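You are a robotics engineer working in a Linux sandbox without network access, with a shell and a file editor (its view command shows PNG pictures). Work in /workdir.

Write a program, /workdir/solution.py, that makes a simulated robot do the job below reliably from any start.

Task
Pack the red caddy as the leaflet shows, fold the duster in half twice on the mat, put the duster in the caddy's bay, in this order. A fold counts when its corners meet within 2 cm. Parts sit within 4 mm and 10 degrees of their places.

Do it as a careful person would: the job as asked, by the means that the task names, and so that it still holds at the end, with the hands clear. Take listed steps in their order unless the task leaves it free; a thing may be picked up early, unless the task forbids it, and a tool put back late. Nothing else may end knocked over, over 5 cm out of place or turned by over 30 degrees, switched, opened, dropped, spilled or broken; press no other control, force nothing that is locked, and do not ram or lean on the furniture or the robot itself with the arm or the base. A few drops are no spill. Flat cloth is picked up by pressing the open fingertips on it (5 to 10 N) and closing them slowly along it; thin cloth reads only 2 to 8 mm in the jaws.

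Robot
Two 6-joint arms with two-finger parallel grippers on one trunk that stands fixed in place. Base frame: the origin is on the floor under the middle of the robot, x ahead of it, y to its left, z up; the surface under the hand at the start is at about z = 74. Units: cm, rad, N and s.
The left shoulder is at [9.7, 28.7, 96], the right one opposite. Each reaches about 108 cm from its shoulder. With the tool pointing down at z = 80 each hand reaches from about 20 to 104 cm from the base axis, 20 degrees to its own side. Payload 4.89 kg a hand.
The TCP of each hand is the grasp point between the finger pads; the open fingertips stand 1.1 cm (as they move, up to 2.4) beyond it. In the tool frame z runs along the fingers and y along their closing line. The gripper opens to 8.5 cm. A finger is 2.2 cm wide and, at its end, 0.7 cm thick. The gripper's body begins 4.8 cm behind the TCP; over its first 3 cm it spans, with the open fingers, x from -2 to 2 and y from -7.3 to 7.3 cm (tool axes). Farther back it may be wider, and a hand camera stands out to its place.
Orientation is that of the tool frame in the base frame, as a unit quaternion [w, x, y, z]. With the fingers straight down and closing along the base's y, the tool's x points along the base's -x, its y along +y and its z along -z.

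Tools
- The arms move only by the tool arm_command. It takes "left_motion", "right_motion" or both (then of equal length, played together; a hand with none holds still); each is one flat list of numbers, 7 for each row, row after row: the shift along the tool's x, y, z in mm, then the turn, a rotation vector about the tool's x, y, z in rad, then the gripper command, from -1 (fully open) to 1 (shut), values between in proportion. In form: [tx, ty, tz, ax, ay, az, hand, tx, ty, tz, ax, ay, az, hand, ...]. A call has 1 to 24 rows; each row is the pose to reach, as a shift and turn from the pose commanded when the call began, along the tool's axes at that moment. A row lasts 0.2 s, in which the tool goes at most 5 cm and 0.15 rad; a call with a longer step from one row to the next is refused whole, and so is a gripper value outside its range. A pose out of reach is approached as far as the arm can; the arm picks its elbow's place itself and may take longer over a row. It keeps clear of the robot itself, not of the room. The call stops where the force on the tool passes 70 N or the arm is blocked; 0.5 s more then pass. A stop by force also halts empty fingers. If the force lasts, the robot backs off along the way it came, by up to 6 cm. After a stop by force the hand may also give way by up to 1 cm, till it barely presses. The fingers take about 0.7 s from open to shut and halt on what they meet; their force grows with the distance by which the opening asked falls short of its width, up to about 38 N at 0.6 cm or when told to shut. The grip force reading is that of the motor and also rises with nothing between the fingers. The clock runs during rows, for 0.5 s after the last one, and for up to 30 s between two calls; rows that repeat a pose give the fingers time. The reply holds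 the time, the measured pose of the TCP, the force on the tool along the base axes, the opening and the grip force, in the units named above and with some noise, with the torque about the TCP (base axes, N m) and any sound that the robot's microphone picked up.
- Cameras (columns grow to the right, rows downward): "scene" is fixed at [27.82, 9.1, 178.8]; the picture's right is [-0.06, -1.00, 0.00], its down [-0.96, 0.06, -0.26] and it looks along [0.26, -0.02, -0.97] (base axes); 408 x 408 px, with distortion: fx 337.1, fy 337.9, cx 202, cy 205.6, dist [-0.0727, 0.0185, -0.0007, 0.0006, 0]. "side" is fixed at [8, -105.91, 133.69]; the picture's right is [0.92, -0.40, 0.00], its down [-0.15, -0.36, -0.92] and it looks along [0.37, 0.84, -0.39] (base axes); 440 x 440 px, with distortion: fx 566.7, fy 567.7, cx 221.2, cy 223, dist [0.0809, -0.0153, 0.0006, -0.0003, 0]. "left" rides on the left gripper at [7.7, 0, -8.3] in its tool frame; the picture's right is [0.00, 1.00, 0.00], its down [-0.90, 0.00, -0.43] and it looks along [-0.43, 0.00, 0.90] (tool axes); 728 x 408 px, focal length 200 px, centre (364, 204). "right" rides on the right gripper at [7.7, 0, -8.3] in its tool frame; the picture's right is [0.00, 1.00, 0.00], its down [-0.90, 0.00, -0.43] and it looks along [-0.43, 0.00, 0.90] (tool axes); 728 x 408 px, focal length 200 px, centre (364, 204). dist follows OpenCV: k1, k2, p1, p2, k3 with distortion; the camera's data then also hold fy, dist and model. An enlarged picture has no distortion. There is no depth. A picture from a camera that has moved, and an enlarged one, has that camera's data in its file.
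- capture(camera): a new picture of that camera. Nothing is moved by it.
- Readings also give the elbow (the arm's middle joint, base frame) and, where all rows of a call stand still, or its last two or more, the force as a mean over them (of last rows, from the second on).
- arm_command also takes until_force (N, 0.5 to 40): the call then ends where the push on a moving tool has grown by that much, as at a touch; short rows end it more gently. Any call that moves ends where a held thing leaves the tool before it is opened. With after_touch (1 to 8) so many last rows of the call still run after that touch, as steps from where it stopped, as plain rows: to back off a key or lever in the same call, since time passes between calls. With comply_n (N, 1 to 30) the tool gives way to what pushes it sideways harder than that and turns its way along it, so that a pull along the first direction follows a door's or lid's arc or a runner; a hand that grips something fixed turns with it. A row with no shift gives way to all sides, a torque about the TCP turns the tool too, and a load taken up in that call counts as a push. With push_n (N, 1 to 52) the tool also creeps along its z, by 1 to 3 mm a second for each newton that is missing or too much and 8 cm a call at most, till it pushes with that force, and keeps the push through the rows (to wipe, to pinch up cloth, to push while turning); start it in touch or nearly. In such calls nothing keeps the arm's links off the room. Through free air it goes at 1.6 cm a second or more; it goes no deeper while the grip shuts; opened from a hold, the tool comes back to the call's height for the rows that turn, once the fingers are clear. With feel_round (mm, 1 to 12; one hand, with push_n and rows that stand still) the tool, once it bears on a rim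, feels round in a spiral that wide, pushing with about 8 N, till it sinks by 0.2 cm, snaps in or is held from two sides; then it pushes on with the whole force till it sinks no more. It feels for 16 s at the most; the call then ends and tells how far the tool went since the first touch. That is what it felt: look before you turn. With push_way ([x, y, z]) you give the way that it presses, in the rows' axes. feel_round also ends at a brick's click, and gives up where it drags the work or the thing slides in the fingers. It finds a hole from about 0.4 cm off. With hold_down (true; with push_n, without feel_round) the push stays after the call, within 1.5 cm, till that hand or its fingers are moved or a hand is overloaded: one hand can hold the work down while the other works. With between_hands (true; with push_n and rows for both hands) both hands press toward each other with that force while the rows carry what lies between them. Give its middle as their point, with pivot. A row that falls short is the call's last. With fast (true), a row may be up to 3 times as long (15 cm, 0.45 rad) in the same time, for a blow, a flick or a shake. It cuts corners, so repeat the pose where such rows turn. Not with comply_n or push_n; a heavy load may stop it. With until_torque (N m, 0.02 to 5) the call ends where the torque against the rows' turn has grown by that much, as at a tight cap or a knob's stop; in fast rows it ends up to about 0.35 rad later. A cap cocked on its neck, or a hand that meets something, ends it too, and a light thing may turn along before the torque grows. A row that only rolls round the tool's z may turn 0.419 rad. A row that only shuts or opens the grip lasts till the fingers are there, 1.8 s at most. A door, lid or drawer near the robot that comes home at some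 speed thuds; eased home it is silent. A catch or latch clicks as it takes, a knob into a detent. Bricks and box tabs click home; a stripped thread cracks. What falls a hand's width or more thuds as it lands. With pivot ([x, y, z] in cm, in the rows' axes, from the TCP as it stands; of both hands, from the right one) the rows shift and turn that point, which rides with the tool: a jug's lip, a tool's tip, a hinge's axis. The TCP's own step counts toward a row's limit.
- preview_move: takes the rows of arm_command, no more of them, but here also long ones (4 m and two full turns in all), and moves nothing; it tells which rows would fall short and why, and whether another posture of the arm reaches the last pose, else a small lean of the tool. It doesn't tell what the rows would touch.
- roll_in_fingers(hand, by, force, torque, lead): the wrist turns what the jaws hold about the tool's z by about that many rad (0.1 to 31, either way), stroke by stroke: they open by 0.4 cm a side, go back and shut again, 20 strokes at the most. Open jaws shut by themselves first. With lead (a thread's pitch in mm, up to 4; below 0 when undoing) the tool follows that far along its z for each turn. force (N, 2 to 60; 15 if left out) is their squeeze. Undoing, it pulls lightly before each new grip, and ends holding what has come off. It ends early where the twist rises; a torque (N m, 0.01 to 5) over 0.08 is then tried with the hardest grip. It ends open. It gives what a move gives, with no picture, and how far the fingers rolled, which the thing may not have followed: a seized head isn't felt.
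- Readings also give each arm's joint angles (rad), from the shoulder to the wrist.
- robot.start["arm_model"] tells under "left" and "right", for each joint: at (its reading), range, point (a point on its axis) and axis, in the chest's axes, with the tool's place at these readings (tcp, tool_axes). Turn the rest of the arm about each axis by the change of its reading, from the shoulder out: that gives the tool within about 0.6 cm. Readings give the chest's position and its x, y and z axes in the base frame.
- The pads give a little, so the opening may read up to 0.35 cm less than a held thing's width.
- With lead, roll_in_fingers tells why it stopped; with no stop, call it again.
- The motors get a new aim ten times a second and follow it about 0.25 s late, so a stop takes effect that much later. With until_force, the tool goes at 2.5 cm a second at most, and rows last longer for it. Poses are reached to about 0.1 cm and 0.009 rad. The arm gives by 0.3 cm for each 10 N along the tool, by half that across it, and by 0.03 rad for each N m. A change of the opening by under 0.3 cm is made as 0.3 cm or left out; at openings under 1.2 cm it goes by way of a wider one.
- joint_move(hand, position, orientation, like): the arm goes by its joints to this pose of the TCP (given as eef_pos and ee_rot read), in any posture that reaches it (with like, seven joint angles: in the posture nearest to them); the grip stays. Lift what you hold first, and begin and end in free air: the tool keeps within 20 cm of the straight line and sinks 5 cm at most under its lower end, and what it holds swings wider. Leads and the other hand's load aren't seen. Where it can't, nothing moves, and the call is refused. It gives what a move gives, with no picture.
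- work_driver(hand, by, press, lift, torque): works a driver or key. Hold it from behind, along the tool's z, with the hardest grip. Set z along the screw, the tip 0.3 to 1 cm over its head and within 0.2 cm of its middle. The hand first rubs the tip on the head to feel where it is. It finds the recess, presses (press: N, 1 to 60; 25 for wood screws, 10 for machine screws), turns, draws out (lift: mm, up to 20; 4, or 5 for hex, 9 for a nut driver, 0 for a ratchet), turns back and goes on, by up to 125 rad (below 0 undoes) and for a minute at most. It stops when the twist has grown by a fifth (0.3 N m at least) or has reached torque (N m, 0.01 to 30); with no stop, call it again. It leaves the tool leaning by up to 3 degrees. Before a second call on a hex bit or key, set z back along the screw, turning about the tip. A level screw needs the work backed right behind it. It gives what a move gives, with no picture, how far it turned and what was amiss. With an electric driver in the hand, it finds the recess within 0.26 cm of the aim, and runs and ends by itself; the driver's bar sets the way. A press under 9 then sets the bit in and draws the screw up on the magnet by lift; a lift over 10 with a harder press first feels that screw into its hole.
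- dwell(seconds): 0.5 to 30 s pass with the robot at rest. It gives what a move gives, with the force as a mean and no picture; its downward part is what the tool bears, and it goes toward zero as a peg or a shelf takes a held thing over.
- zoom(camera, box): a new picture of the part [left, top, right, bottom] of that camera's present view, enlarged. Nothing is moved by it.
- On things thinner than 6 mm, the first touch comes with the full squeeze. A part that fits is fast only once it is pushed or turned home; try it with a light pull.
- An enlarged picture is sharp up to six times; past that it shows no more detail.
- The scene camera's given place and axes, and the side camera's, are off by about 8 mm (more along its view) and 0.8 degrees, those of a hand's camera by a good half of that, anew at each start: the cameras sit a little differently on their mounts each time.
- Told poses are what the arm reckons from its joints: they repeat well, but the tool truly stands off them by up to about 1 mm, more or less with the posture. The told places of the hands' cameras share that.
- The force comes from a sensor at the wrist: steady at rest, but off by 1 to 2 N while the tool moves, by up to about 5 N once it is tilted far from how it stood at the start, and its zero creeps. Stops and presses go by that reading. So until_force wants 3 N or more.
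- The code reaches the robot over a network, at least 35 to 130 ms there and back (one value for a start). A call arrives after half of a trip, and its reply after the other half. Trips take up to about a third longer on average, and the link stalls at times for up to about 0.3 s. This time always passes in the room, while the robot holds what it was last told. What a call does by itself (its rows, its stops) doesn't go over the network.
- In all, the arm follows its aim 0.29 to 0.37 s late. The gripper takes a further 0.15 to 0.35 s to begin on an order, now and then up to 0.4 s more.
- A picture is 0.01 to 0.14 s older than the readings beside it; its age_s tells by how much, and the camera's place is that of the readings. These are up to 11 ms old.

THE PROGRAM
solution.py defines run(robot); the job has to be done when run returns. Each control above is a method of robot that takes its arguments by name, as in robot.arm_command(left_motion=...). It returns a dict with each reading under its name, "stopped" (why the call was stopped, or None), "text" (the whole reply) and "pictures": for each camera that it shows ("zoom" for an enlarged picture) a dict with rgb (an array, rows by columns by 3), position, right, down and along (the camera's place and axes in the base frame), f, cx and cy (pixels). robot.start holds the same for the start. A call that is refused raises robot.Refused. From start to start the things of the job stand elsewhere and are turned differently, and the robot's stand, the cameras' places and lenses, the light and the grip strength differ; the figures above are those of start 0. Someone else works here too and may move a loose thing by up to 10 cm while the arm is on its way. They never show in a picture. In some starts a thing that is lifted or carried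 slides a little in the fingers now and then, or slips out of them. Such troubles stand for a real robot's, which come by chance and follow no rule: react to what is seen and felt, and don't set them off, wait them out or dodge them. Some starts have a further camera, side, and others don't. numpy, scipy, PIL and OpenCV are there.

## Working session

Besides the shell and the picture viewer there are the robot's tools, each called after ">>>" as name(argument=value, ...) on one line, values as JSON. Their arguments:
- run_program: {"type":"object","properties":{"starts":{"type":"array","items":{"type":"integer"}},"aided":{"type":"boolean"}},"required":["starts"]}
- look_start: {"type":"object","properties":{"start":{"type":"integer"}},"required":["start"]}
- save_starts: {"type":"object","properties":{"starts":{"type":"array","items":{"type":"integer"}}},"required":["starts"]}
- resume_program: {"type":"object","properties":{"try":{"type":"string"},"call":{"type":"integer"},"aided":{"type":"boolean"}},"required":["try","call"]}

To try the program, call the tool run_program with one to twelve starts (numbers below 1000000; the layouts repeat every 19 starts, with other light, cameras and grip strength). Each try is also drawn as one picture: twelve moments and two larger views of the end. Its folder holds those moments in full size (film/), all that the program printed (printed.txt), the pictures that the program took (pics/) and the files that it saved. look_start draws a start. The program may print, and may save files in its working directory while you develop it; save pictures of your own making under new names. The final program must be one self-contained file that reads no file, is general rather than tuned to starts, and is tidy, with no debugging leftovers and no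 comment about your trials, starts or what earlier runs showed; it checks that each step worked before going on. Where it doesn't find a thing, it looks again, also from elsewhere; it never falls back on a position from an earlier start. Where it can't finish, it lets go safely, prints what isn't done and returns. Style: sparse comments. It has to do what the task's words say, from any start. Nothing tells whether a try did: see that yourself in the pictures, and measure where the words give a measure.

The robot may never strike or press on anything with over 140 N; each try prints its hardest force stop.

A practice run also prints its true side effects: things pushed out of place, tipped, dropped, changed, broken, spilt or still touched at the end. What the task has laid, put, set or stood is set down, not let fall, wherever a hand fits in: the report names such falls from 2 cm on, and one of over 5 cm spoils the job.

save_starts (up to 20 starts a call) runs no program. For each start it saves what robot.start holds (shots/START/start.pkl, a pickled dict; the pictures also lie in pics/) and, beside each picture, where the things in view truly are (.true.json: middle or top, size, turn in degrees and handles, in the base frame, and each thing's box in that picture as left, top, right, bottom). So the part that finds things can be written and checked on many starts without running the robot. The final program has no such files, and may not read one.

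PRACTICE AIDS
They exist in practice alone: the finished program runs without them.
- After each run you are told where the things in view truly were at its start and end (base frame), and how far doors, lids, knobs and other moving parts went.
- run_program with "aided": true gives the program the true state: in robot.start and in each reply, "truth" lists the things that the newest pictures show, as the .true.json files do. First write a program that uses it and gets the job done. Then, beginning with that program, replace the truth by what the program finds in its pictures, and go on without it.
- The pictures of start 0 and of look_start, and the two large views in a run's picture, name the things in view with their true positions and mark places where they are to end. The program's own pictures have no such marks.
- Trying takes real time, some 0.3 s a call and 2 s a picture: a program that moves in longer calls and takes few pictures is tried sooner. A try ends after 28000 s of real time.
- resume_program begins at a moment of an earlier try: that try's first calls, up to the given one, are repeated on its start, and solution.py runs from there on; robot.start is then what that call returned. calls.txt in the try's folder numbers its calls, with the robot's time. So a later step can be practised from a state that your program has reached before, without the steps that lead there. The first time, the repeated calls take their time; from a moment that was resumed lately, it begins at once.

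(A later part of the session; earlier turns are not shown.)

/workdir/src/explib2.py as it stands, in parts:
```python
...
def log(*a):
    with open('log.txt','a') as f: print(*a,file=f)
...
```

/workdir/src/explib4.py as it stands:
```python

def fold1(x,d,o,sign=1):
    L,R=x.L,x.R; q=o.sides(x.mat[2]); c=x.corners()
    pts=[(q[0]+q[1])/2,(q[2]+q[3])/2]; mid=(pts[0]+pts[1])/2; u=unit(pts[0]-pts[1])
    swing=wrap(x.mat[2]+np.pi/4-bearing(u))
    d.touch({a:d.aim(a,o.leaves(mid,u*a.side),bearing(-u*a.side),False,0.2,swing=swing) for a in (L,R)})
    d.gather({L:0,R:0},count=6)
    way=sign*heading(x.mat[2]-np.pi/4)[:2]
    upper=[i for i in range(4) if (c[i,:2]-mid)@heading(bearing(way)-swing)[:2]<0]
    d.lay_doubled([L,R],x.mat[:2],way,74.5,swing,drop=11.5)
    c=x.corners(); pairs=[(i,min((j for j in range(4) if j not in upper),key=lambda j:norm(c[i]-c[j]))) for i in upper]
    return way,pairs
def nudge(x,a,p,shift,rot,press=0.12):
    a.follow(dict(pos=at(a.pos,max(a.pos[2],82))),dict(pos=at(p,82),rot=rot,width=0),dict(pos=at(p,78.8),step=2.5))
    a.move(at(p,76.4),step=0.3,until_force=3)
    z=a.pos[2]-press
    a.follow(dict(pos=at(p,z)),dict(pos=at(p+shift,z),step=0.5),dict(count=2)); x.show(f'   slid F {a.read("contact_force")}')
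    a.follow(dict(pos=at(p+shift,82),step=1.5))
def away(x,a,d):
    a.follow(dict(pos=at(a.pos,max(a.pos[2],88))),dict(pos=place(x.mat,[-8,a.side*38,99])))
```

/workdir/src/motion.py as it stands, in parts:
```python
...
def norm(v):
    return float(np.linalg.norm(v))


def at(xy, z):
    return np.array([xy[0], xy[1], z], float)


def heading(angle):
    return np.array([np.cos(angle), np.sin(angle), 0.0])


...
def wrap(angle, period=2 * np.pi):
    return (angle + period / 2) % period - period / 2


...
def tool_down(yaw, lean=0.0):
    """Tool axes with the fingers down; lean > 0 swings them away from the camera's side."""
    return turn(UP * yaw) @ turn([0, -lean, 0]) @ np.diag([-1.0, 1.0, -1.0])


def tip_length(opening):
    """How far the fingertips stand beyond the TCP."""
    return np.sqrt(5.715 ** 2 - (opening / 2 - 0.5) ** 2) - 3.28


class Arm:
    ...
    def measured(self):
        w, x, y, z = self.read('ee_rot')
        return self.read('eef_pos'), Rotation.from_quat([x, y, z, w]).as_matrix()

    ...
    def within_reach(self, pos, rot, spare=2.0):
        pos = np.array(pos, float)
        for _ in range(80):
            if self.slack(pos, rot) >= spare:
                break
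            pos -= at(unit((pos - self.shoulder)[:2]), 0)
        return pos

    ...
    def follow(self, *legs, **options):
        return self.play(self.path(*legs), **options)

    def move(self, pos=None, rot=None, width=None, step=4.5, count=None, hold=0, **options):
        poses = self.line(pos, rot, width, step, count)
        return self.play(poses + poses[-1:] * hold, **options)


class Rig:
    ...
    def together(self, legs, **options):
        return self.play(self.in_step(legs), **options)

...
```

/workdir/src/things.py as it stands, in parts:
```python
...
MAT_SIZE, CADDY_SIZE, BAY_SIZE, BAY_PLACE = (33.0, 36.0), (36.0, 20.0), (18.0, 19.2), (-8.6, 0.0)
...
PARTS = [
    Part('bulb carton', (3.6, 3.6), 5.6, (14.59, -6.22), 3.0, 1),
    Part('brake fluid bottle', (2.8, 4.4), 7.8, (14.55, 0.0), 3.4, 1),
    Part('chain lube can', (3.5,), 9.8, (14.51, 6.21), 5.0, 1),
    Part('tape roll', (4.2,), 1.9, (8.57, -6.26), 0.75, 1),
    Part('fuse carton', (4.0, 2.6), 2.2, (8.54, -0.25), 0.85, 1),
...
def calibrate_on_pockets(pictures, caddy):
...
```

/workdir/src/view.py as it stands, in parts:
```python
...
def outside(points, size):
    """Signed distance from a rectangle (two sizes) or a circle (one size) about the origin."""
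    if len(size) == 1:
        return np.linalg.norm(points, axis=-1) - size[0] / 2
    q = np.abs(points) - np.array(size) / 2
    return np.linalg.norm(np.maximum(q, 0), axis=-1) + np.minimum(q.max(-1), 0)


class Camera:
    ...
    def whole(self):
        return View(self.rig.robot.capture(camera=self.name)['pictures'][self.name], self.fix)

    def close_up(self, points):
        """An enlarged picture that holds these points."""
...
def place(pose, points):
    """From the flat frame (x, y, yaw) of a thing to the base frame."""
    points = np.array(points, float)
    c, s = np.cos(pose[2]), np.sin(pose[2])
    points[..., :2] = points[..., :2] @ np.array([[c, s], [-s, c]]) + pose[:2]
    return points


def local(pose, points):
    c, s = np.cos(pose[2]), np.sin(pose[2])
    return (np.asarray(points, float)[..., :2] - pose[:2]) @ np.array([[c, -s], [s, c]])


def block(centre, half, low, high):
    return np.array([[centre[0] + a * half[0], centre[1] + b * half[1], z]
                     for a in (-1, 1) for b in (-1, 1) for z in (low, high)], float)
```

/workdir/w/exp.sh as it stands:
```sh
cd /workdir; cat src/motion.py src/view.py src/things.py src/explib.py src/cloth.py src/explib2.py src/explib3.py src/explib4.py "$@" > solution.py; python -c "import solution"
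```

View /workdir/w/a.png

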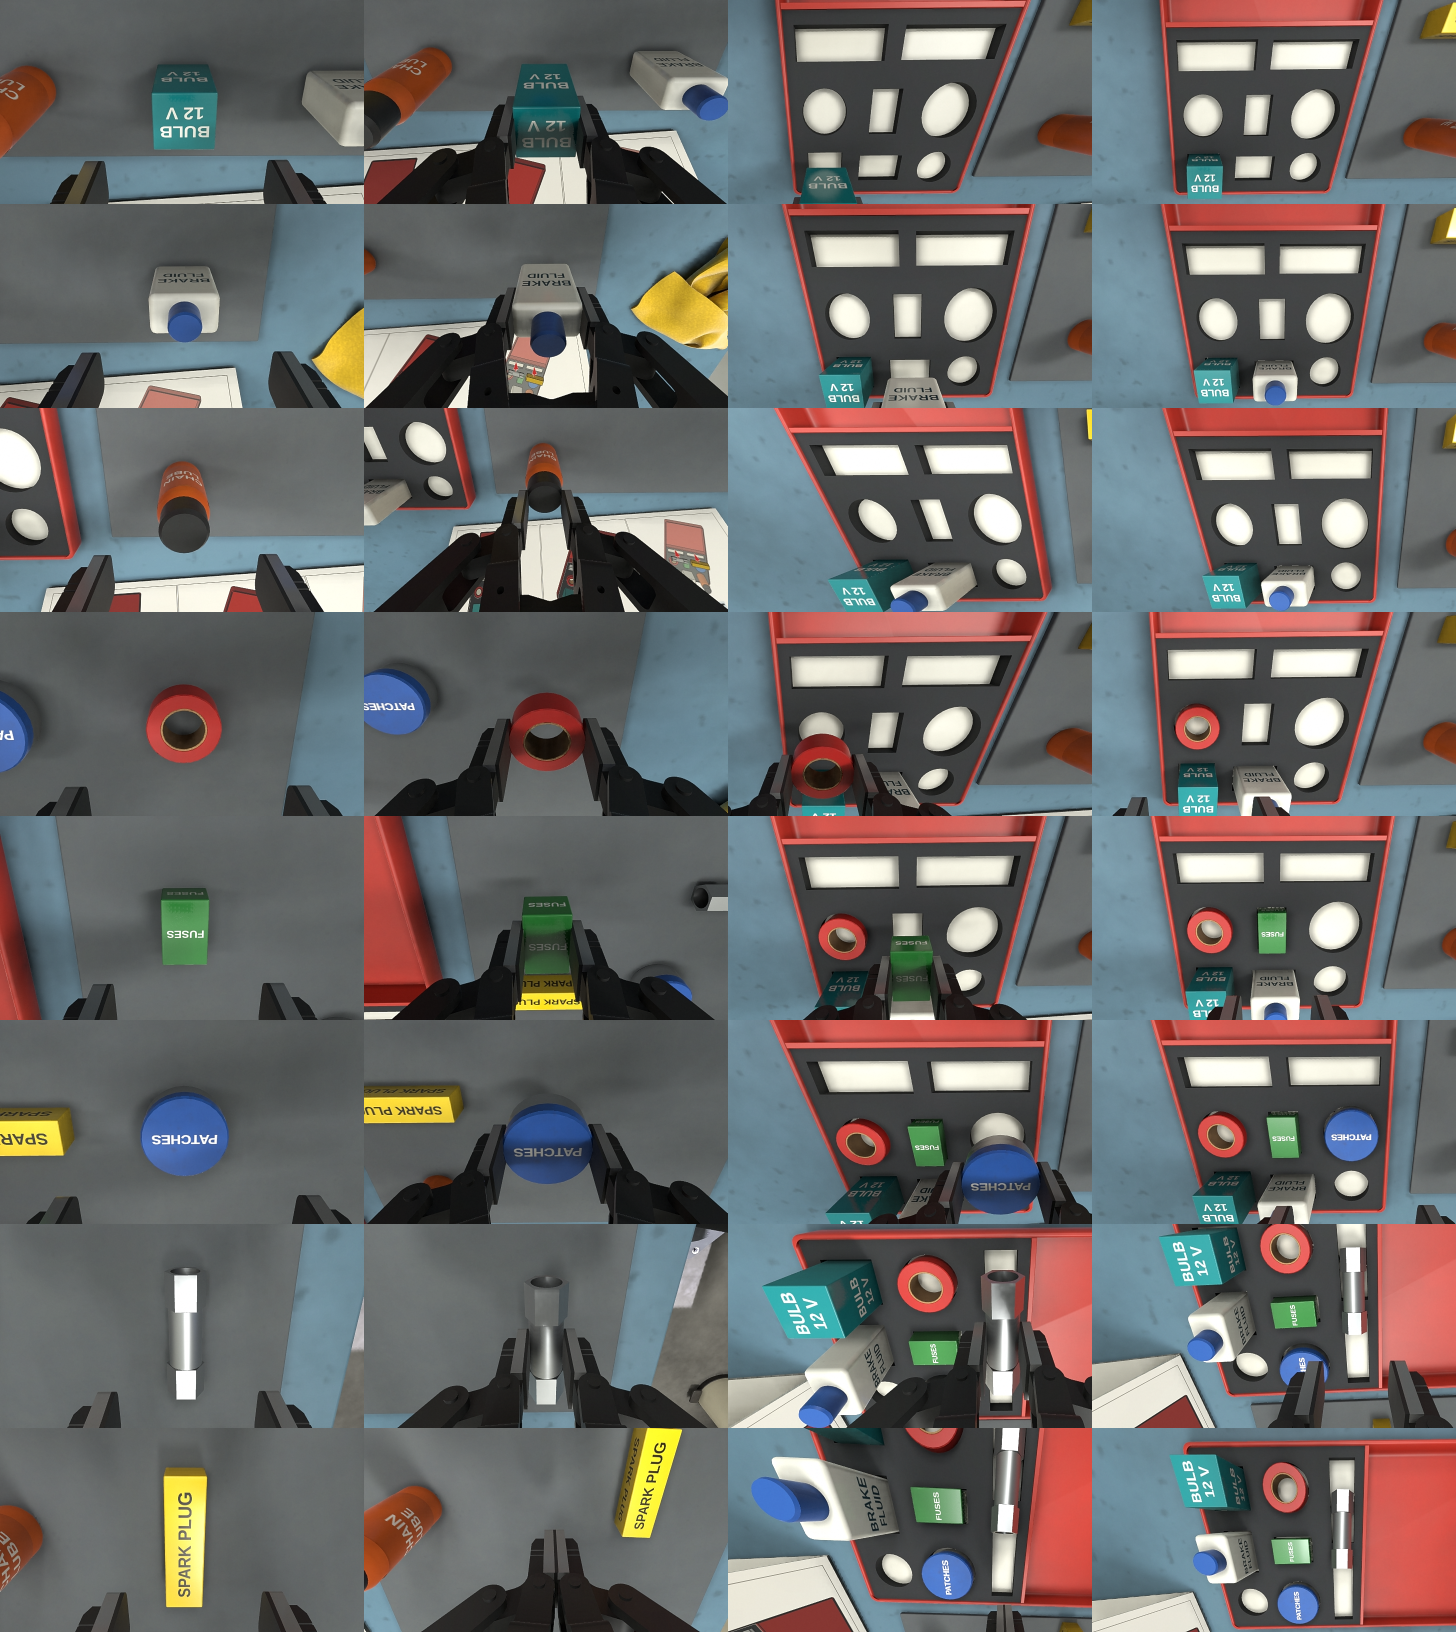

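```bash
cd /workdir && df -h . | tail -1; cat > src/pack0.py <<'EOF'

def hand_points(width):
    """Points on the fingers, body and camera, in the tool's frame."""
    half, tip = width / 2, tip_length(width)
    layers = [(z, 1.1, half + 0.1, half + 0.75) for z in (tip, tip - 1.2, -1.0)]
    layers += [(-2.4, 1.6, half, half + 1.8), (-3.6, 2, half, half + 2.8), (-4.8, 2, 0, 4.5 + width / 3), (-7.8, 3.8, 0, 4.5 + width / 3)]
    points = [(x, side * y, z) for z, thick, inner, outer in layers for side in (-1, 1) for x in (-thick, 0, thick)
              for y in np.linspace(inner, outer, int(outer - inner) + 2)]
    points += [(x, y, z) for x, z in ((4.5, -10), (5.6, -7.2), (7.7, -7.4), (9.9, -8.6)) for y in (-2.4, -0.8, 0.8, 2.4)]
    return np.array(points + [(*(4.6 * heading(a)[:2]), z) for a in np.arange(0, 6.2, 0.4) for z in (-10, -16, -22)])


def room_left(points, obstacles):
    return min(float(np.maximum(outside(local(pose, points), size), points[..., 2] - top).min()) for pose, size, top in obstacles)
EOF
cat > src/exp14.py <<'EOF'

import pickle
def run(robot):
    rig=Rig(robot); a=rig.right; cam=Camera(rig,'right',a); scene=Camera(rig,'scene')
    state={}; records=[]
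    def truth():
        for t in rig.reply['truth']:
            if 'centre' in t and t['name']!='duster': state[t['name']]=t
            if t['name']=='duster': state['duster']=dict(t,yaw=0,tilt=0)
        return state
    def pose(name): t=truth()[name]; return np.r_[t['centre'][:2],np.radians(t['yaw']+90)]
    last={}
    def note(tag,part=None):
        T=truth(); moved=[(n,t['centre'],t['yaw'],t['tilt']) for n,t in T.items() if n in last and norm(np.array(t['centre'])-last[n])>0.25 and (part is None or n!=part.name)]
        last.update({n:np.array(t['centre']) for n,t in T.items()})
        p,r=a.measured(); t=T[part.name] if part else None
        log(tag,rig.reply['clock'],(rig.reply['stopped'] or '')[:70],'w',a.opening,*([(r.T@(t['centre']-p)).round(2).tolist(),t['centre'],t['yaw'],t['tilt']] if part else []),'MOVED' if moved else '',*moved)
    def shot(tag,part,points,camera=cam):
        v=camera.close_up(points) if points is not None else camera.whole()
        records.append((tag,part and part.name,dict(truth()),a.measured(),a.opening,cam.fix.copy())); pickle.dump(records,open('records.pkl','wb')); return v
    rig.together({b:[dict(pos=at(b.pos,106)),dict(pos=[34,b.side*62,106],rot=tool_down(0))] for b in (rig.left,a)}); note('park')
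    shot('scene',None,None,scene)
    caddy=pose('breakdown caddy'); mat=pose('rubber mat')
    shot('scenemat',None,place(mat,block((0,0),(24,28),74,76)),scene)
    foam=lambda: place(caddy,block((9,0),(10,10.5),75,77))
    pics=[]
    for yaw in (1.4,-1.4,0):
        R=tool_down(caddy[2]+yaw)
        a.move(a.within_reach(place(caddy,[9,0,91])-3*heading(caddy[2]+yaw),R),R,hold=1)
        pics.append(shot('calib',None,foam()).picture)
    caddy,cam.fix,q=calibrate_on_pockets(pics,caddy); log('caddy',caddy,pose('breakdown caddy'),cam.fix,q)
    a.move(place(mat,[0,0,98]),tool_down(mat[2]),hold=1); shot('survey',None,None)
    def obstacles(part):
        out=[(pose('breakdown caddy'),CADDY_SIZE,76.6),(np.r_[place(mat,[33,-5]),mat[2]],(20,60),100)]
        for p in PARTS:
            t=truth()[p.name]
            if p is not part: out.append((pose(p.name),p.size if t['tilt']<20 else (p.height,),t['foot_top_z'][1]))
        return out
    for part in PARTS:
      log('==',part.name)
      for attempt in range(4):
        dy=0 if part.closing==1 else -np.pi/2; wide=min(8.5,part.width+3); reach=tip_length(part.width)
        for look in range(3):
            t=truth()[part.name]; c=np.array(t['centre']); foot=t['foot_top_z'][0]
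            yaw=pose(part.name)[2] if len(part.size)==2 else mat[2]; R=tool_down(mat[2]+wrap(yaw-mat[2],np.pi)+dy)
            hover=at(c,t['foot_top_z'][1]+4)
            a.follow(dict(pos=at(a.pos,max(a.pos[2],90))),dict(pos=at(c,90),rot=R,width=wide),dict(pos=hover),dict(count=1)); note('hover',part)
            shot('hover',part,block(c,(6,6),foot,foot+part.height)); note('looked',part)
            if norm(np.array(truth()[part.name]['centre'])-c)<0.5: break
            shot('lost',part,None)
        if t['tilt']>10:
            shot('lying',part,None); break
        zg=foot+part.grip_height+reach
        a.move(at(c,zg),step=1.0,until_force=5); note('down',part)
        shot('down',part,block(c,(6,6),foot,foot+part.height))
        if rig.reply['stopped'] or norm(np.array(truth()[part.name]['centre'])-c)>0.5: continue
        a.move(width=0); note('shut',part)
        goal=place(caddy,[*part.pocket,0]); R2=tool_down(caddy[2]+dy); obs=obstacles(part)
        cloud=np.vstack([hand_points(part.width),block((0,0),(2.5,2.5) if part.width>3.7 or part.height>3 else (4,1.4),reach+part.grip_height,reach+part.grip_height-part.height)])
        def route(z,off):
            d=heading(mat[2]); return [at(c,z),at(c,z)-off*d,at(goal,z)-off*d,at(goal,z)]
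        def free(way):
            ps=np.vstack([np.linspace(p,q,int(norm(p-q))+2) for p,q in zip(way,way[1:])])
            return room_left(ps[:,None]+cloud@R2.T,obs)
        way=next((w for w in (route(77.6+reach+part.grip_height+h,off) for h in (0,1.5,3,6,9) for off in (0,2,4,6,8)) if free(w)>0.5),route(92,0))
        log('route',(way[1]-c).round(1))
        stop=a.move(way[0],step=1.5,hold=1); note('lifted',part); shot('lifted',part,a.pos+block((0,0),(4.5,4.5),-5,4))
        if not stop:
            stop=a.follow(dict(pos=way[1],step=2.2),dict(pos=way[2],rot=R2,step=2.2),dict(pos=way[3],step=2.2),dict(count=1)); note('carried',part)
            shot('carried',part,a.pos+block((0,0),(4.5,4.5),-5,4)); shot('foam',part,foam())
        if stop or abs(a.opening-part.width)>0.45:
            a.move(width=wide,hold=2); note('opened',part); shot('dropped',part,None); continue
        p,r=a.measured(); off=np.array(truth()[part.name]['centre'])-p; zs=75.4+part.height/2-off[2]
        a.move(at(goal,zs+1.45),step=1.5,hold=1); note('above',part)
        a.move(at(goal,zs-0.3),step=0.25,until_force=4); note(f'touch {a.pos[2]-zs:.2f}',part)
        if a.pos[2]-zs>0.6:
            a.move(count=3,push_n=8,feel_round=4); note(f'felt {a.pos[2]-zs:.2f}',part)
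        a.move(width=part.width+0.9); a.move(at(a.pos,max(a.pos[2]+6,75.4+part.height+5)),hold=1); note('left',part)
        shot('left',part,foam())
        t=truth()[part.name]
        if abs(t['centre'][2]-75.4-part.height/2)<0.2 and norm(t['centre'][:2]-goal[:2])<0.5: break
    a.follow(dict(pos=at(a.pos,92)),dict(pos=a.within_reach(place(caddy,[9,0,93]),tool_down(caddy[2])),rot=tool_down(caddy[2]),width=8.5),dict(count=1)); shot('end',None,foam()); note('end')
EOF
sh w/exp.sh src/pack0.py src/exp14.py
```

```text
/dev/vda        252G  1.9G   80G   3% /
```

>>> run_program(starts=[0,1,2,3,5,6,7,8,10,11,14,18], aided=true)

```text
start 0: the program crashed; ended at 4 s after 2 calls; force stops 0; side effects: none; picture: runs/026_start0/film.png
truly, at the start (base frame, cm): breakdown caddy middle [56.3, -24.0, 75.3], turned -90.0 degrees; chain lube can middle [66.0, -3.5, 79.4], turned -90.0 degrees; brake fluid bottle middle [66.0, 18.5, 78.4], turned -90.0 degrees; bulb carton middle [66.0, 7.5, 77.3], turned -90.0 degrees; patch tin middle [55.5, 7.5, 75.7], turned -90.0 degrees; fuse carton middle [45.5, -3.5, 75.6], turned -90.0 degrees; tape roll middle [55.5, 18.5, 75.4], turned -90.0 degrees; spark plug carton middle [55.5, -3.5, 75.6], turned -90.0 degrees; box spanner middle [45.5, 12.5, 75.5], turned -90.0 degrees; duster middle [71.2, 39.6, 75.9], its own corners [[62.3, 42.9, 74.5], [66.5, 39.5, 74.1], [67.9, 34.3, 75.4], [75.4, 49.8, 74.1]], 27% lying open; mat top [55.5, 7.5, 74.5], turned -90.0 degrees; caddy's bay top [47.7, -23.9, 74.3], turned -90.0 degrees; rubber mat middle [55.5, 7.5, 74.2], turned -90.0 degrees; leaflet middle [85.9, 1.3, 87.3], turned -90.0 degrees
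truly, at the end (base frame, cm): breakdown caddy middle [56.3, -24.0, 75.3], turned -90.0 degrees; chain lube can middle [66.0, -3.5, 79.4], turned -90.0 degrees; brake fluid bottle middle [66.0, 18.5, 78.4], turned -90.0 degrees; bulb carton middle [66.0, 7.5, 77.3], turned -90.0 degrees; patch tin middle [55.5, 7.5, 75.7], turned -90.0 degrees; fuse carton middle [45.5, -3.5, 75.6], turned -90.0 degrees; tape roll middle [55.5, 18.5, 75.4], turned -90.0 degrees; spark plug carton middle [55.5, -3.5, 75.6], turned -90.0 degrees; box spanner middle [45.5, 12.5, 75.5], turned -90.0 degrees; duster middle [71.2, 39.6, 75.9], its own corners [[62.3, 42.9, 74.5], [66.5, 39.5, 74.1], [67.9, 34.3, 75.4], [75.4, 49.8, 74.1]], 27% lying open; mat top [55.5, 7.5, 74.5], turned -90.0 degrees; caddy's bay top [47.7, -23.9, 74.3], turned -90.0 degrees
Traceback (most recent call last):
  File "solution.py", line 969, in run
    caddy=pose('breakdown caddy'); mat=pose('rubber mat')
                                       ~~~~^^^^^^^^^^^^^^
  File "solution.py", line 957, in pose
    def pose(name): t=truth()[name]; return np.r_[t['centre'][:2],np.radians(t['yaw']+90)]
                      ~~~~~~~^^^^^^
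KeyError: 'rubber mat'

start 1: the program crashed; ended at 4 s after 2 calls; force stops 0; side effects: none; picture: runs/026_start1/film.png
truly, at the start (base frame, cm): breakdown caddy middle [55.0, -39.9, 75.3], turned -90.0 degrees; chain lube can middle [64.7, -18.7, 79.4], turned -90.0 degrees; brake fluid bottle middle [64.5, 3.3, 78.4], turned -90.0 degrees; bulb carton middle [64.6, -7.7, 77.3], turned -90.0 degrees; patch tin middle [54.1, -7.8, 75.7], turned -90.0 degrees; fuse carton middle [44.2, -18.9, 75.6], turned -90.0 degrees; tape roll middle [54.0, 3.2, 75.4], turned -90.0 degrees; spark plug carton middle [54.2, -18.8, 75.6], turned -90.0 degrees; box spanner middle [44.0, -2.9, 75.5], turned -90.0 degrees; duster middle [71.8, 25.6, 75.9], its own corners [[65.6, 32.8, 75.6], [69.7, 25.7, 74.1], [67.7, 20.9, 74.8], [77.0, 33.2, 74.1]], 25% lying open; mat top [54.1, -7.8, 74.5], turned -90.0 degrees; caddy's bay top [46.4, -39.9, 74.3], turned -90.0 degrees; rubber mat middle [54.1, -7.8, 74.2], turned -90.0 degrees; leaflet middle [85.7, -12.3, 87.3], turned -91.0 degrees
truly, at the end (base frame, cm): breakdown caddy middle [55.0, -39.9, 75.3], turned -90.0 degrees; chain lube can middle [64.7, -18.7, 79.4], turned -90.0 degrees; brake fluid bottle middle [64.5, 3.3, 78.4], turned -90.0 degrees; bulb carton middle [64.6, -7.7, 77.3], turned -90.0 degrees; patch tin middle [54.1, -7.8, 75.7], turned -90.0 degrees; fuse carton middle [44.2, -18.9, 75.6], turned -90.0 degrees; tape roll middle [54.0, 3.2, 75.4], turned -90.0 degrees; spark plug carton middle [54.2, -18.8, 75.6], turned -90.0 degrees; box spanner middle [44.0, -2.9, 75.5], turned -90.0 degrees; duster middle [71.8, 25.6, 75.9], its own corners [[65.6, 32.8, 75.6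], [69.7, 25.7, 74.1], [67.7, 20.9, 74.8], [77.0, 33.2, 74.1]], 25% lying open; mat top [54.1, -7.8, 74.5], turned -90.0 degrees; caddy's bay top [46.4, -39.9, 74.3], turned -90.0 degrees
Traceback (most recent call last):
  File "solution.py", line 969, in run
    caddy=pose('breakdown caddy'); mat=pose('rubber mat')
                                       ~~~~^^^^^^^^^^^^^^
  File "solution.py", line 957, in pose
    def pose(name): t=truth()[name]; return np.r_[t['centre'][:2],np.radians(t['yaw']+90)]
                      ~~~~~~~^^^^^^
KeyError: 'rubber mat'

start 2: the program crashed; ended at 3 s after 2 calls; force stops 0; side effects: none; picture: runs/026_start2/film.png
truly, at the start (base frame, cm): breakdown caddy middle [49.9, -32.5, 75.3], turned -91.0 degrees; chain lube can middle [61.0, -13.5, 79.4], turned -90.0 degrees; brake fluid bottle middle [61.0, 8.5, 78.4], turned -90.0 degrees; bulb carton middle [61.0, -2.5, 77.3], turned -90.0 degrees; patch tin middle [50.5, -2.5, 75.7], turned -90.0 degrees; fuse carton middle [40.5, -13.5, 75.6], turned -90.0 degrees; tape roll middle [50.5, 8.5, 75.4], turned -90.0 degrees; spark plug carton middle [50.5, -13.5, 75.6], turned -90.0 degrees; box spanner middle [40.5, 2.5, 75.5], turned -90.0 degrees; duster middle [63.1, 28.6, 75.9], its own corners [[56.5, 35.2, 75.5], [61.1, 28.3, 74.1], [57.8, 23.9, 74.4], [68.7, 35.8, 74.1]], 25% lying open; mat top [50.5, -2.5, 74.5], turned -90.0 degrees; caddy's bay top [41.3, -32.4, 74.3], turned -91.0 degrees; leaflet middle [81.0, -8.5, 87.3], turned -92.0 degrees; rubber mat middle [50.5, -2.5, 74.2], turned -90.0 degrees
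truly, at the end (base frame, cm): breakdown caddy middle [49.9, -32.5, 75.3], turned -91.0 degrees; chain lube can middle [61.0, -13.5, 79.4], turned -90.0 degrees; brake fluid bottle middle [61.0, 8.5, 78.4], turned -90.0 degrees; bulb carton middle [61.0, -2.5, 77.3], turned -90.0 degrees; patch tin middle [50.5, -2.5, 75.7], turned -90.0 degrees; fuse carton middle [40.5, -13.5, 75.6], turned -90.0 degrees; tape roll middle [50.5, 8.5, 75.4], turned -90.0 degrees; spark plug carton middle [50.5, -13.5, 75.6], turned -90.0 degrees; box spanner middle [40.5, 2.5, 75.5], turned -90.0 degrees; duster middle [63.1, 28.6, 75.9], its own corners [[56.5, 35.2, 75.5], [61.1, 28.3, 74.1], [57.8, 23.9, 74.4], [68.7, 35.8, 74.1]], 25% lying open; mat top [50.5, -2.5, 74.5], turned -90.0 degrees; caddy's bay top [41.3, -32.4, 74.3], turned -91.0 degrees
Traceback (most recent call last):
  File "solution.py", line 969, in run
    caddy=pose('breakdown caddy'); mat=pose('rubber mat')
                                       ~~~~^^^^^^^^^^^^^^
  File "solution.py", line 957, in pose
    def pose(name): t=truth()[name]; return np.r_[t['centre'][:2],np.radians(t['yaw']+90)]
                      ~~~~~~~^^^^^^
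KeyError: 'rubber mat'

start 3: the program crashed; ended at 3 s after 2 calls; force stops 0; side effects: none; picture: runs/026_start3/film.png
truly, at the start (base frame, cm): breakdown caddy middle [70.0, -34.3, 75.3], turned -86.0 degrees; chain lube can middle [81.0, -13.5, 79.4], turned -90.0 degrees; brake fluid bottle middle [81.0, 8.5, 78.4], turned -90.0 degrees; bulb carton middle [81.0, -2.5, 77.3], turned -90.0 degrees; patch tin middle [70.5, -2.5, 75.7], turned -90.0 degrees; fuse carton middle [60.5, -13.5, 75.6], turned -90.0 degrees; tape roll middle [70.5, 8.5, 75.4], turned -90.0 degrees; spark plug carton middle [70.5, -13.5, 75.6], turned -90.0 degrees; box spanner middle [60.5, 2.5, 75.5], turned -90.0 degrees; duster middle [78.6, 28.3, 75.8], its own corners [[70.7, 33.3, 76.7], [76.2, 28.5, 74.2], [73.7, 23.4, 74.6], [85.8, 36.0, 74.1]], 27% lying open; mat top [70.5, -2.5, 74.5], turned -90.0 degrees; caddy's bay top [61.4, -34.9, 74.3], turned -86.0 degrees; rubber mat middle [70.5, -2.5, 74.2], turned -90.0 degrees
truly, at the end (base frame, cm): breakdown caddy middle [70.0, -34.3, 75.3], turned -86.0 degrees; chain lube can middle [81.0, -13.5, 79.4], turned -90.0 degrees; brake fluid bottle middle [81.0, 8.5, 78.4], turned -90.0 degrees; bulb carton middle [81.0, -2.5, 77.3], turned -90.0 degrees; patch tin middle [70.5, -2.5, 75.7], turned -90.0 degrees; fuse carton middle [60.5, -13.5, 75.6], turned -90.0 degrees; tape roll middle [70.5, 8.5, 75.4], turned -90.0 degrees; spark plug carton middle [70.5, -13.5, 75.6], turned -90.0 degrees; box spanner middle [60.5, 2.5, 75.5], turned -90.0 degrees; duster middle [78.6, 28.3, 75.8], its own corners [[70.7, 33.3, 76.7], [76.2, 28.5, 74.2], [73.7, 23.4, 74.6], [85.8, 36.0, 74.1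]], 27% lying open; mat top [70.5, -2.5, 74.5], turned -90.0 degrees; caddy's bay top [61.4, -34.9, 74.3], turned -86.0 degrees
Traceback (most recent call last):
  File "solution.py", line 969, in run
    caddy=pose('breakdown caddy'); mat=pose('rubber mat')
                                       ~~~~^^^^^^^^^^^^^^
  File "solution.py", line 957, in pose
    def pose(name): t=truth()[name]; return np.r_[t['centre'][:2],np.radians(t['yaw']+90)]
                      ~~~~~~~^^^^^^
KeyError: 'rubber mat'

start 5: the program crashed; ended at 4 s after 2 calls; force stops 0; side effects: none; picture: runs/026_start5/film.png
truly, at the start (base frame, cm): breakdown caddy middle [60.2, -28.7, 75.3], turned -90.0 degrees; chain lube can middle [71.0, -8.5, 79.4], turned -90.0 degrees; brake fluid bottle middle [71.0, 13.5, 78.4], turned -90.0 degrees; bulb carton middle [71.0, 2.5, 77.3], turned -90.0 degrees; patch tin middle [60.5, 2.5, 75.7], turned -90.0 degrees; fuse carton middle [50.5, -8.5, 75.6], turned -90.0 degrees; tape roll middle [60.5, 13.5, 75.4], turned -90.0 degrees; spark plug carton middle [60.5, -8.5, 75.6], turned -90.0 degrees; box spanner middle [50.5, 7.5, 75.5], turned -90.0 degrees; duster middle [76.6, 35.6, 75.8], its own corners [[68.4, 39.9, 76.0], [74.2, 35.1, 74.1], [72.6, 29.3, 75.3], [81.1, 46.1, 74.0]], 29% lying open; mat top [60.5, 2.5, 74.5], turned -90.0 degrees; caddy's bay top [51.6, -28.7, 74.3], turned -90.0 degrees; rubber mat middle [60.5, 2.5, 74.2], turned -90.0 degrees; leaflet middle [91.2, -1.6, 87.3], turned -85.0 degrees
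truly, at the end (base frame, cm): breakdown caddy middle [60.2, -28.7, 75.3], turned -90.0 degrees; chain lube can middle [71.0, -8.5, 79.4], turned -90.0 degrees; brake fluid bottle middle [71.0, 13.5, 78.4], turned -90.0 degrees; bulb carton middle [71.0, 2.5, 77.3], turned -90.0 degrees; patch tin middle [60.5, 2.5, 75.7], turned -90.0 degrees; fuse carton middle [50.5, -8.5, 75.6], turned -90.0 degrees; tape roll middle [60.5, 13.5, 75.4], turned -90.0 degrees; spark plug carton middle [60.5, -8.5, 75.6], turned -90.0 degrees; box spanner middle [50.5, 7.5, 75.5], turned -90.0 degrees; duster middle [76.6, 35.6, 75.8], its own corners [[68.4, 39.9, 76.0], [74.2, 35.1, 74.1], [72.6, 29.3, 75.3], [81.1, 46.1, 74.0]], 29% lying open; mat top [60.5, 2.5, 74.5], turned -90.0 degrees; caddy's bay top [51.6, -28.7, 74.3], turned -90.0 degrees
Traceback (most recent call last):
  File "solution.py", line 969, in run
    caddy=pose('breakdown caddy'); mat=pose('rubber mat')
                                       ~~~~^^^^^^^^^^^^^^
  File "solution.py", line 957, in pose
    def pose(name): t=truth()[name]; return np.r_[t['centre'][:2],np.radians(t['yaw']+90)]
                      ~~~~~~~^^^^^^
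KeyError: 'rubber mat'

start 6: the program crashed; ended at 3 s after 2 calls; force stops 0; side effects: none; picture: runs/026_start6/film.png
truly, at the start (base frame, cm): breakdown caddy middle [70.2, -39.2, 75.3], turned -92.0 degrees; chain lube can middle [81.0, -18.5, 79.4], turned -90.0 degrees; brake fluid bottle middle [81.0, 3.5, 78.4], turned -90.0 degrees; bulb carton middle [81.0, -7.5, 77.3], turned -90.0 degrees; patch tin middle [70.5, -7.5, 75.7], turned -90.0 degrees; fuse carton middle [60.5, -18.5, 75.6], turned -90.0 degrees; tape roll middle [70.5, 3.5, 75.4], turned -90.0 degrees; spark plug carton middle [70.5, -18.5, 75.6], turned -90.0 degrees; box spanner middle [60.5, -2.5, 75.5], turned -90.0 degrees; duster middle [86.0, 26.5, 75.9], its own corners [[78.4, 31.8, 75.6], [84.0, 25.6, 74.1], [84.3, 19.1, 78.2], [90.0, 36.2, 73.9]], 26% lying open; mat top [70.5, -7.5, 74.5], turned -90.0 degrees; caddy's bay top [61.7, -38.9, 74.3], turned -92.0 degrees; rubber mat middle [70.5, -7.5, 74.2], turned -90.0 degrees
truly, at the end (base frame, cm): breakdown caddy middle [70.2, -39.2, 75.3], turned -92.0 degrees; chain lube can middle [81.0, -18.5, 79.4], turned -90.0 degrees; brake fluid bottle middle [81.0, 3.5, 78.4], turned -90.0 degrees; bulb carton middle [81.0, -7.5, 77.3], turned -90.0 degrees; patch tin middle [70.5, -7.5, 75.7], turned -90.0 degrees; fuse carton middle [60.5, -18.5, 75.6], turned -90.0 degrees; tape roll middle [70.5, 3.5, 75.4], turned -90.0 degrees; spark plug carton middle [70.5, -18.5, 75.6], turned -90.0 degrees; box spanner middle [60.5, -2.5, 75.5], turned -90.0 degrees; duster middle [86.0, 26.5, 75.9], its own corners [[78.4, 31.8, 75.6], [84.0, 25.6, 74.1], [84.3, 19.1, 78.2], [90.0, 36.2, 73.9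]], 26% lying open; mat top [70.5, -7.5, 74.5], turned -90.0 degrees; caddy's bay top [61.7, -38.9, 74.3], turned -92.0 degrees
Traceback (most recent call last):
  File "solution.py", line 969, in run
    caddy=pose('breakdown caddy'); mat=pose('rubber mat')
                                       ~~~~^^^^^^^^^^^^^^
  File "solution.py", line 957, in pose
    def pose(name): t=truth()[name]; return np.r_[t['centre'][:2],np.radians(t['yaw']+90)]
                      ~~~~~~~^^^^^^
KeyError: 'rubber mat'

start 7: the program crashed; ended at 3 s after 2 calls; force stops 0; side effects: none; picture: runs/026_start7/film.png
truly, at the start (base frame, cm): breakdown caddy middle [61.5, -28.5, 75.3], turned -90.0 degrees; chain lube can middle [71.0, -8.5, 79.4], turned -90.0 degrees; brake fluid bottle middle [71.0, 13.5, 78.4], turned -90.0 degrees; bulb carton middle [71.0, 2.5, 77.3], turned -90.0 degrees; patch tin middle [60.5, 2.5, 75.7], turned -90.0 degrees; fuse carton middle [50.5, -8.5, 75.6], turned -90.0 degrees; tape roll middle [60.5, 13.5, 75.4], turned -90.0 degrees; spark plug carton middle [60.5, -8.5, 75.6], turned -90.0 degrees; box spanner middle [50.5, 7.5, 75.5], turned -90.0 degrees; duster middle [77.4, 34.6, 76.0], its own corners [[70.3, 40.4, 75.8], [75.2, 34.4, 74.3], [72.9, 29.0, 74.1], [83.1, 41.6, 74.1]], 24% lying open; mat top [60.5, 2.5, 74.5], turned -90.0 degrees; caddy's bay top [52.9, -28.5, 74.3], turned -90.0 degrees; rubber mat middle [60.5, 2.5, 74.2], turned -90.0 degrees
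truly, at the end (base frame, cm): breakdown caddy middle [61.5, -28.5, 75.3], turned -90.0 degrees; chain lube can middle [71.0, -8.5, 79.4], turned -90.0 degrees; brake fluid bottle middle [71.0, 13.5, 78.4], turned -90.0 degrees; bulb carton middle [71.0, 2.5, 77.3], turned -90.0 degrees; patch tin middle [60.5, 2.5, 75.7], turned -90.0 degrees; fuse carton middle [50.5, -8.5, 75.6], turned -90.0 degrees; tape roll middle [60.5, 13.5, 75.4], turned -90.0 degrees; spark plug carton middle [60.5, -8.5, 75.6], turned -90.0 degrees; box spanner middle [50.5, 7.5, 75.5], turned -90.0 degrees; duster middle [77.4, 34.6, 76.0], its own corners [[70.3, 40.4, 75.8], [75.2, 34.4, 74.3], [72.9, 29.0, 74.1], [83.1, 41.6, 74.1]], 24% lying open; mat top [60.5, 2.5, 74.5], turned -90.0 degrees; caddy's bay top [52.9, -28.5, 74.3], turned -90.0 degrees
Traceback (most recent call last):
  File "solution.py", line 969, in run
    caddy=pose('breakdown caddy'); mat=pose('rubber mat')
                                       ~~~~^^^^^^^^^^^^^^
  File "solution.py", line 957, in pose
    def pose(name): t=truth()[name]; return np.r_[t['centre'][:2],np.radians(t['yaw']+90)]
                      ~~~~~~~^^^^^^
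KeyError: 'rubber mat'

start 8: the program crashed; ended at 4 s after 2 calls; force stops 0; side effects: none; picture: runs/026_start8/film.png
truly, at the start (base frame, cm): breakdown caddy middle [59.8, -34.3, 75.3], turned -90.0 degrees; chain lube can middle [71.0, -13.5, 79.4], turned -90.0 degrees; brake fluid bottle middle [71.0, 8.5, 78.4], turned -90.0 degrees; bulb carton middle [71.0, -2.5, 77.3], turned -90.0 degrees; patch tin middle [60.5, -2.5, 75.7], turned -90.0 degrees; fuse carton middle [50.5, -13.5, 75.6], turned -90.0 degrees; tape roll middle [60.5, 8.5, 75.4], turned -90.0 degrees; spark plug carton middle [60.5, -13.5, 75.6], turned -90.0 degrees; box spanner middle [50.5, 2.5, 75.5], turned -90.0 degrees; duster middle [70.9, 31.8, 76.0], its own corners [[62.8, 33.5, 76.2], [68.0, 30.8, 74.1], [69.2, 24.9, 74.7], [73.6, 41.0, 73.9]], 24% lying open; mat top [60.5, -2.5, 74.5], turned -90.0 degrees; caddy's bay top [51.2, -34.3, 74.3], turned -90.0 degrees; rubber mat middle [60.5, -2.5, 74.2], turned -90.0 degrees; leaflet middle [90.9, -7.8, 87.3], turned -89.0 degrees
truly, at the end (base frame, cm): breakdown caddy middle [59.8, -34.3, 75.3], turned -90.0 degrees; chain lube can middle [71.0, -13.5, 79.4], turned -90.0 degrees; brake fluid bottle middle [71.0, 8.5, 78.4], turned -90.0 degrees; bulb carton middle [71.0, -2.5, 77.3], turned -90.0 degrees; patch tin middle [60.5, -2.5, 75.7], turned -90.0 degrees; fuse carton middle [50.5, -13.5, 75.6], turned -90.0 degrees; tape roll middle [60.5, 8.5, 75.4], turned -90.0 degrees; spark plug carton middle [60.5, -13.5, 75.6], turned -90.0 degrees; box spanner middle [50.5, 2.5, 75.5], turned -90.0 degrees; duster middle [70.9, 31.8, 76.0], its own corners [[62.8, 33.5, 76.2],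 [68.0, 30.8, 74.1], [69.2, 24.9, 74.7], [73.6, 41.0, 73.9]], 24% lying open; mat top [60.5, -2.5, 74.5], turned -90.0 degrees; caddy's bay top [51.2, -34.3, 74.3], turned -90.0 degrees
Traceback (most recent call last):
  File "solution.py", line 969, in run
    caddy=pose('breakdown caddy'); mat=pose('rubber mat')
                                       ~~~~^^^^^^^^^^^^^^
  File "solution.py", line 957, in pose
    def pose(name): t=truth()[name]; return np.r_[t['centre'][:2],np.radians(t['yaw']+90)]
                      ~~~~~~~^^^^^^
KeyError: 'rubber mat'

start 10: the program crashed; ended at 3 s after 2 calls; force stops 0; side effects: none; picture: runs/026_start10/film.png
truly, at the start (base frame, cm): breakdown caddy middle [65.7, -28.6, 75.3], turned -88.0 degrees; chain lube can middle [76.0, -8.5, 79.4], turned -90.0 degrees; brake fluid bottle middle [76.0, 13.5, 78.4], turned -90.0 degrees; bulb carton middle [76.0, 2.5, 77.3], turned -90.0 degrees; patch tin middle [65.5, 2.5, 75.7], turned -90.0 degrees; fuse carton middle [55.5, -8.5, 75.6], turned -90.0 degrees; tape roll middle [65.5, 13.5, 75.4], turned -90.0 degrees; spark plug carton middle [65.5, -8.5, 75.6], turned -90.0 degrees; box spanner middle [55.5, 7.5, 75.5], turned -90.0 degrees; duster middle [80.2, 34.2, 76.0], its own corners [[75.9, 44.9, 74.1], [78.5, 35.0, 74.1], [76.0, 28.8, 74.3], [84.8, 44.1, 74.1]], 29% lying open; mat top [65.5, 2.5, 74.5], turned -90.0 degrees; caddy's bay top [57.1, -28.9, 74.3], turned -88.0 degrees; rubber mat middle [65.5, 2.5, 74.2], turned -90.0 degrees; leaflet middle [95.5, -3.0, 87.3], turned -90.0 degrees
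truly, at the end (base frame, cm): breakdown caddy middle [65.7, -28.6, 75.3], turned -88.0 degrees; chain lube can middle [76.0, -8.5, 79.4], turned -90.0 degrees; brake fluid bottle middle [76.0, 13.5, 78.4], turned -90.0 degrees; bulb carton middle [76.0, 2.5, 77.3], turned -90.0 degrees; patch tin middle [65.5, 2.5, 75.7], turned -90.0 degrees; fuse carton middle [55.5, -8.5, 75.6], turned -90.0 degrees; tape roll middle [65.5, 13.5, 75.4], turned -90.0 degrees; spark plug carton middle [65.5, -8.5, 75.6], turned -90.0 degrees; box spanner middle [55.5, 7.5, 75.5], turned -90.0 degrees; duster middle [80.2, 34.2, 76.0], its own corners [[75.9, 44.9, 74.1], [78.5, 35.0, 74.1], [76.0, 28.8, 74.3], [84.8, 44.1, 74.1]], 29% lying open; mat top [65.5, 2.5, 74.5], turned -90.0 degrees; caddy's bay top [57.1, -28.9, 74.3], turned -88.0 degrees
Traceback (most recent call last):
  File "solution.py", line 969, in run
    caddy=pose('breakdown caddy'); mat=pose('rubber mat')
                                       ~~~~^^^^^^^^^^^^^^
  File "solution.py", line 957, in pose
    def pose(name): t=truth()[name]; return np.r_[t['centre'][:2],np.radians(t['yaw']+90)]
                      ~~~~~~~^^^^^^
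KeyError: 'rubber mat'

start 11: the program crashed; ended at 4 s after 2 calls; force stops 0; side effects: none; picture: runs/026_start11/film.png
truly, at the start (base frame, cm): breakdown caddy middle [59.5, -23.7, 75.3], turned -92.0 degrees; chain lube can middle [69.9, -3.6, 79.4], turned -90.0 degrees; brake fluid bottle middle [69.8, 18.4, 78.4], turned -90.0 degrees; bulb carton middle [69.8, 7.4, 77.3], turned -90.0 degrees; patch tin middle [59.3, 7.3, 75.7], turned -90.0 degrees; fuse carton middle [49.4, -3.7, 75.6], turned -90.0 degrees; tape roll middle [59.3, 18.3, 75.4], turned -90.0 degrees; spark plug carton middle [59.4, -3.7, 75.6], turned -90.0 degrees; box spanner middle [49.3, 12.3, 75.5], turned -90.0 degrees; duster middle [75.3, 39.5, 76.0], its own corners [[68.7, 46.4, 75.6], [72.9, 40.0, 74.1], [71.0, 34.6, 74.4], [81.7, 48.0, 74.1]], 28% lying open; mat top [59.3, 7.3, 74.5], turned -90.0 degrees; caddy's bay top [50.9, -23.4, 74.3], turned -92.0 degrees; rubber mat middle [59.3, 7.3, 74.2], turned -90.0 degrees; leaflet middle [89.5, 0.8, 87.3], turned -90.0 degrees
truly, at the end (base frame, cm): breakdown caddy middle [59.5, -23.7, 75.3], turned -92.0 degrees; chain lube can middle [69.9, -3.6, 79.4], turned -90.0 degrees; brake fluid bottle middle [69.8, 18.4, 78.4], turned -90.0 degrees; bulb carton middle [69.8, 7.4, 77.3], turned -90.0 degrees; patch tin middle [59.3, 7.3, 75.7], turned -90.0 degrees; fuse carton middle [49.4, -3.7, 75.6], turned -90.0 degrees; tape roll middle [59.3, 18.3, 75.4], turned -90.0 degrees; spark plug carton middle [59.4, -3.7, 75.6], turned -90.0 degrees; box spanner middle [49.3, 12.3, 75.5], turned -90.0 degrees; duster middle [75.3, 39.5, 76.0], its own corners [[68.7, 46.4, 75.6], [72.9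, 40.0, 74.1], [71.0, 34.6, 74.4], [81.7, 48.0, 74.1]], 28% lying open; mat top [59.3, 7.3, 74.5], turned -90.0 degrees; caddy's bay top [50.9, -23.4, 74.3], turned -92.0 degrees
Traceback (most recent call last):
  File "solution.py", line 969, in run
    caddy=pose('breakdown caddy'); mat=pose('rubber mat')
                                       ~~~~^^^^^^^^^^^^^^
  File "solution.py", line 957, in pose
    def pose(name): t=truth()[name]; return np.r_[t['centre'][:2],np.radians(t['yaw']+90)]
                      ~~~~~~~^^^^^^
KeyError: 'rubber mat'

start 14: the program crashed; ended at 3 s after 2 calls; force stops 0; side effects: none; picture: runs/026_start14/film.png
truly, at the start (base frame, cm): breakdown caddy middle [66.5, -23.5, 75.3], turned -90.0 degrees; chain lube can middle [74.3, -4.5, 79.4], turned -92.0 degrees; brake fluid bottle middle [75.2, 17.5, 78.4], turned -92.0 degrees; bulb carton middle [74.8, 6.5, 77.3], turned -92.0 degrees; patch tin middle [64.3, 6.9, 75.7], turned -92.0 degrees; fuse carton middle [53.8, -3.6, 75.6], turned -92.0 degrees; tape roll middle [64.8, 17.9, 75.4], turned -92.0 degrees; spark plug carton middle [63.8, -4.1, 75.6], turned -92.0 degrees; box spanner middle [54.5, 12.3, 75.5], turned -92.0 degrees; duster middle [82.8, 41.7, 75.8], its own corners [[74.4, 44.3, 74.8], [80.2, 41.4, 74.1], [80.6, 36.0, 75.6], [85.3, 52.6, 72.8]], 28% lying open; mat top [64.3, 6.9, 74.5], turned -92.0 degrees; caddy's bay top [57.9, -23.5, 74.3], turned -90.0 degrees; rubber mat middle [64.3, 6.9, 74.2], turned -92.0 degrees; leaflet middle [95.6, 2.2, 87.3], turned -90.0 degrees
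truly, at the end (base frame, cm): breakdown caddy middle [66.5, -23.5, 75.3], turned -90.0 degrees; chain lube can middle [74.3, -4.5, 79.4], turned -92.0 degrees; brake fluid bottle middle [75.2, 17.5, 78.4], turned -92.0 degrees; bulb carton middle [74.8, 6.5, 77.3], turned -92.0 degrees; patch tin middle [64.3, 6.9, 75.7], turned -92.0 degrees; fuse carton middle [53.8, -3.6, 75.6], turned -92.0 degrees; tape roll middle [64.8, 17.9, 75.4], turned -92.0 degrees; spark plug carton middle [63.8, -4.1, 75.6], turned -92.0 degrees; box spanner middle [54.5, 12.3, 75.5], turned -92.0 degrees; duster middle [82.8, 41.7, 75.8], its own corners [[74.4, 44.3, 74.8], [80.2, 41.4, 74.1], [80.6, 36.0, 75.6], [85.3, 52.6, 72.8]], 28% lying open; mat top [64.3, 6.9, 74.5], turned -92.0 degrees; caddy's bay top [57.9, -23.5, 74.3], turned -90.0 degrees
Traceback (most recent call last):
  File "solution.py", line 969, in run
    caddy=pose('breakdown caddy'); mat=pose('rubber mat')
                                       ~~~~^^^^^^^^^^^^^^
  File "solution.py", line 957, in pose
    def pose(name): t=truth()[name]; return np.r_[t['centre'][:2],np.radians(t['yaw']+90)]
                      ~~~~~~~^^^^^^
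KeyError: 'rubber mat'

start 18: the program crashed; ended at 4 s after 2 calls; force stops 0; side effects: none; picture: runs/026_start18/film.png
truly, at the start (base frame, cm): breakdown caddy middle [70.8, -29.0, 75.3], turned -93.0 degrees; chain lube can middle [81.0, -8.5, 79.4], turned -90.0 degrees; brake fluid bottle middle [81.0, 13.5, 78.4], turned -90.0 degrees; bulb carton middle [81.0, 2.5, 77.3], turned -90.0 degrees; patch tin middle [70.5, 2.5, 75.7], turned -90.0 degrees; fuse carton middle [60.5, -8.5, 75.6], turned -90.0 degrees; tape roll middle [70.5, 13.5, 75.4], turned -90.0 degrees; spark plug carton middle [70.5, -8.5, 75.6], turned -90.0 degrees; box spanner middle [60.5, 7.5, 75.5], turned -90.0 degrees; duster middle [84.7, 35.7, 76.0], its own corners [[74.9, 38.7, 74.8], [82.6, 35.5, 74.1], [81.9, 29.7, 74.1], [90.3, 44.6, 74.1]], 26% lying open; mat top [70.5, 2.5, 74.5], turned -90.0 degrees; caddy's bay top [62.3, -28.6, 74.3], turned -93.0 degrees; rubber mat middle [70.5, 2.5, 74.2], turned -90.0 degrees; leaflet middle [100.5, -3.0, 87.3], turned -90.0 degrees
truly, at the end (base frame, cm): breakdown caddy middle [70.8, -29.0, 75.3], turned -93.0 degrees; chain lube can middle [81.0, -8.5, 79.4], turned -90.0 degrees; brake fluid bottle middle [81.0, 13.5, 78.4], turned -90.0 degrees; bulb carton middle [81.0, 2.5, 77.3], turned -90.0 degrees; patch tin middle [70.5, 2.5, 75.7], turned -90.0 degrees; fuse carton middle [60.5, -8.5, 75.6], turned -90.0 degrees; tape roll middle [70.5, 13.5, 75.4], turned -90.0 degrees; spark plug carton middle [70.5, -8.5, 75.6], turned -90.0 degrees; box spanner middle [60.5, 7.5, 75.5], turned -90.0 degrees; duster middle [84.7, 35.7, 76.0], its own corners [[74.9, 38.7, 74.8], [82.6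, 35.5, 74.1], [81.9, 29.7, 74.1], [90.3, 44.6, 74.1]], 26% lying open; mat top [70.5, 2.5, 74.5], turned -90.0 degrees; caddy's bay top [62.3, -28.6, 74.3], turned -93.0 degrees
Traceback (most recent call last):
  File "solution.py", line 969, in run
    caddy=pose('breakdown caddy'); mat=pose('rubber mat')
                                       ~~~~^^^^^^^^^^^^^^
  File "solution.py", line 957, in pose
    def pose(name): t=truth()[name]; return np.r_[t['centre'][:2],np.radians(t['yaw']+90)]
                      ~~~~~~~^^^^^^
KeyError: 'rubber mat'
```

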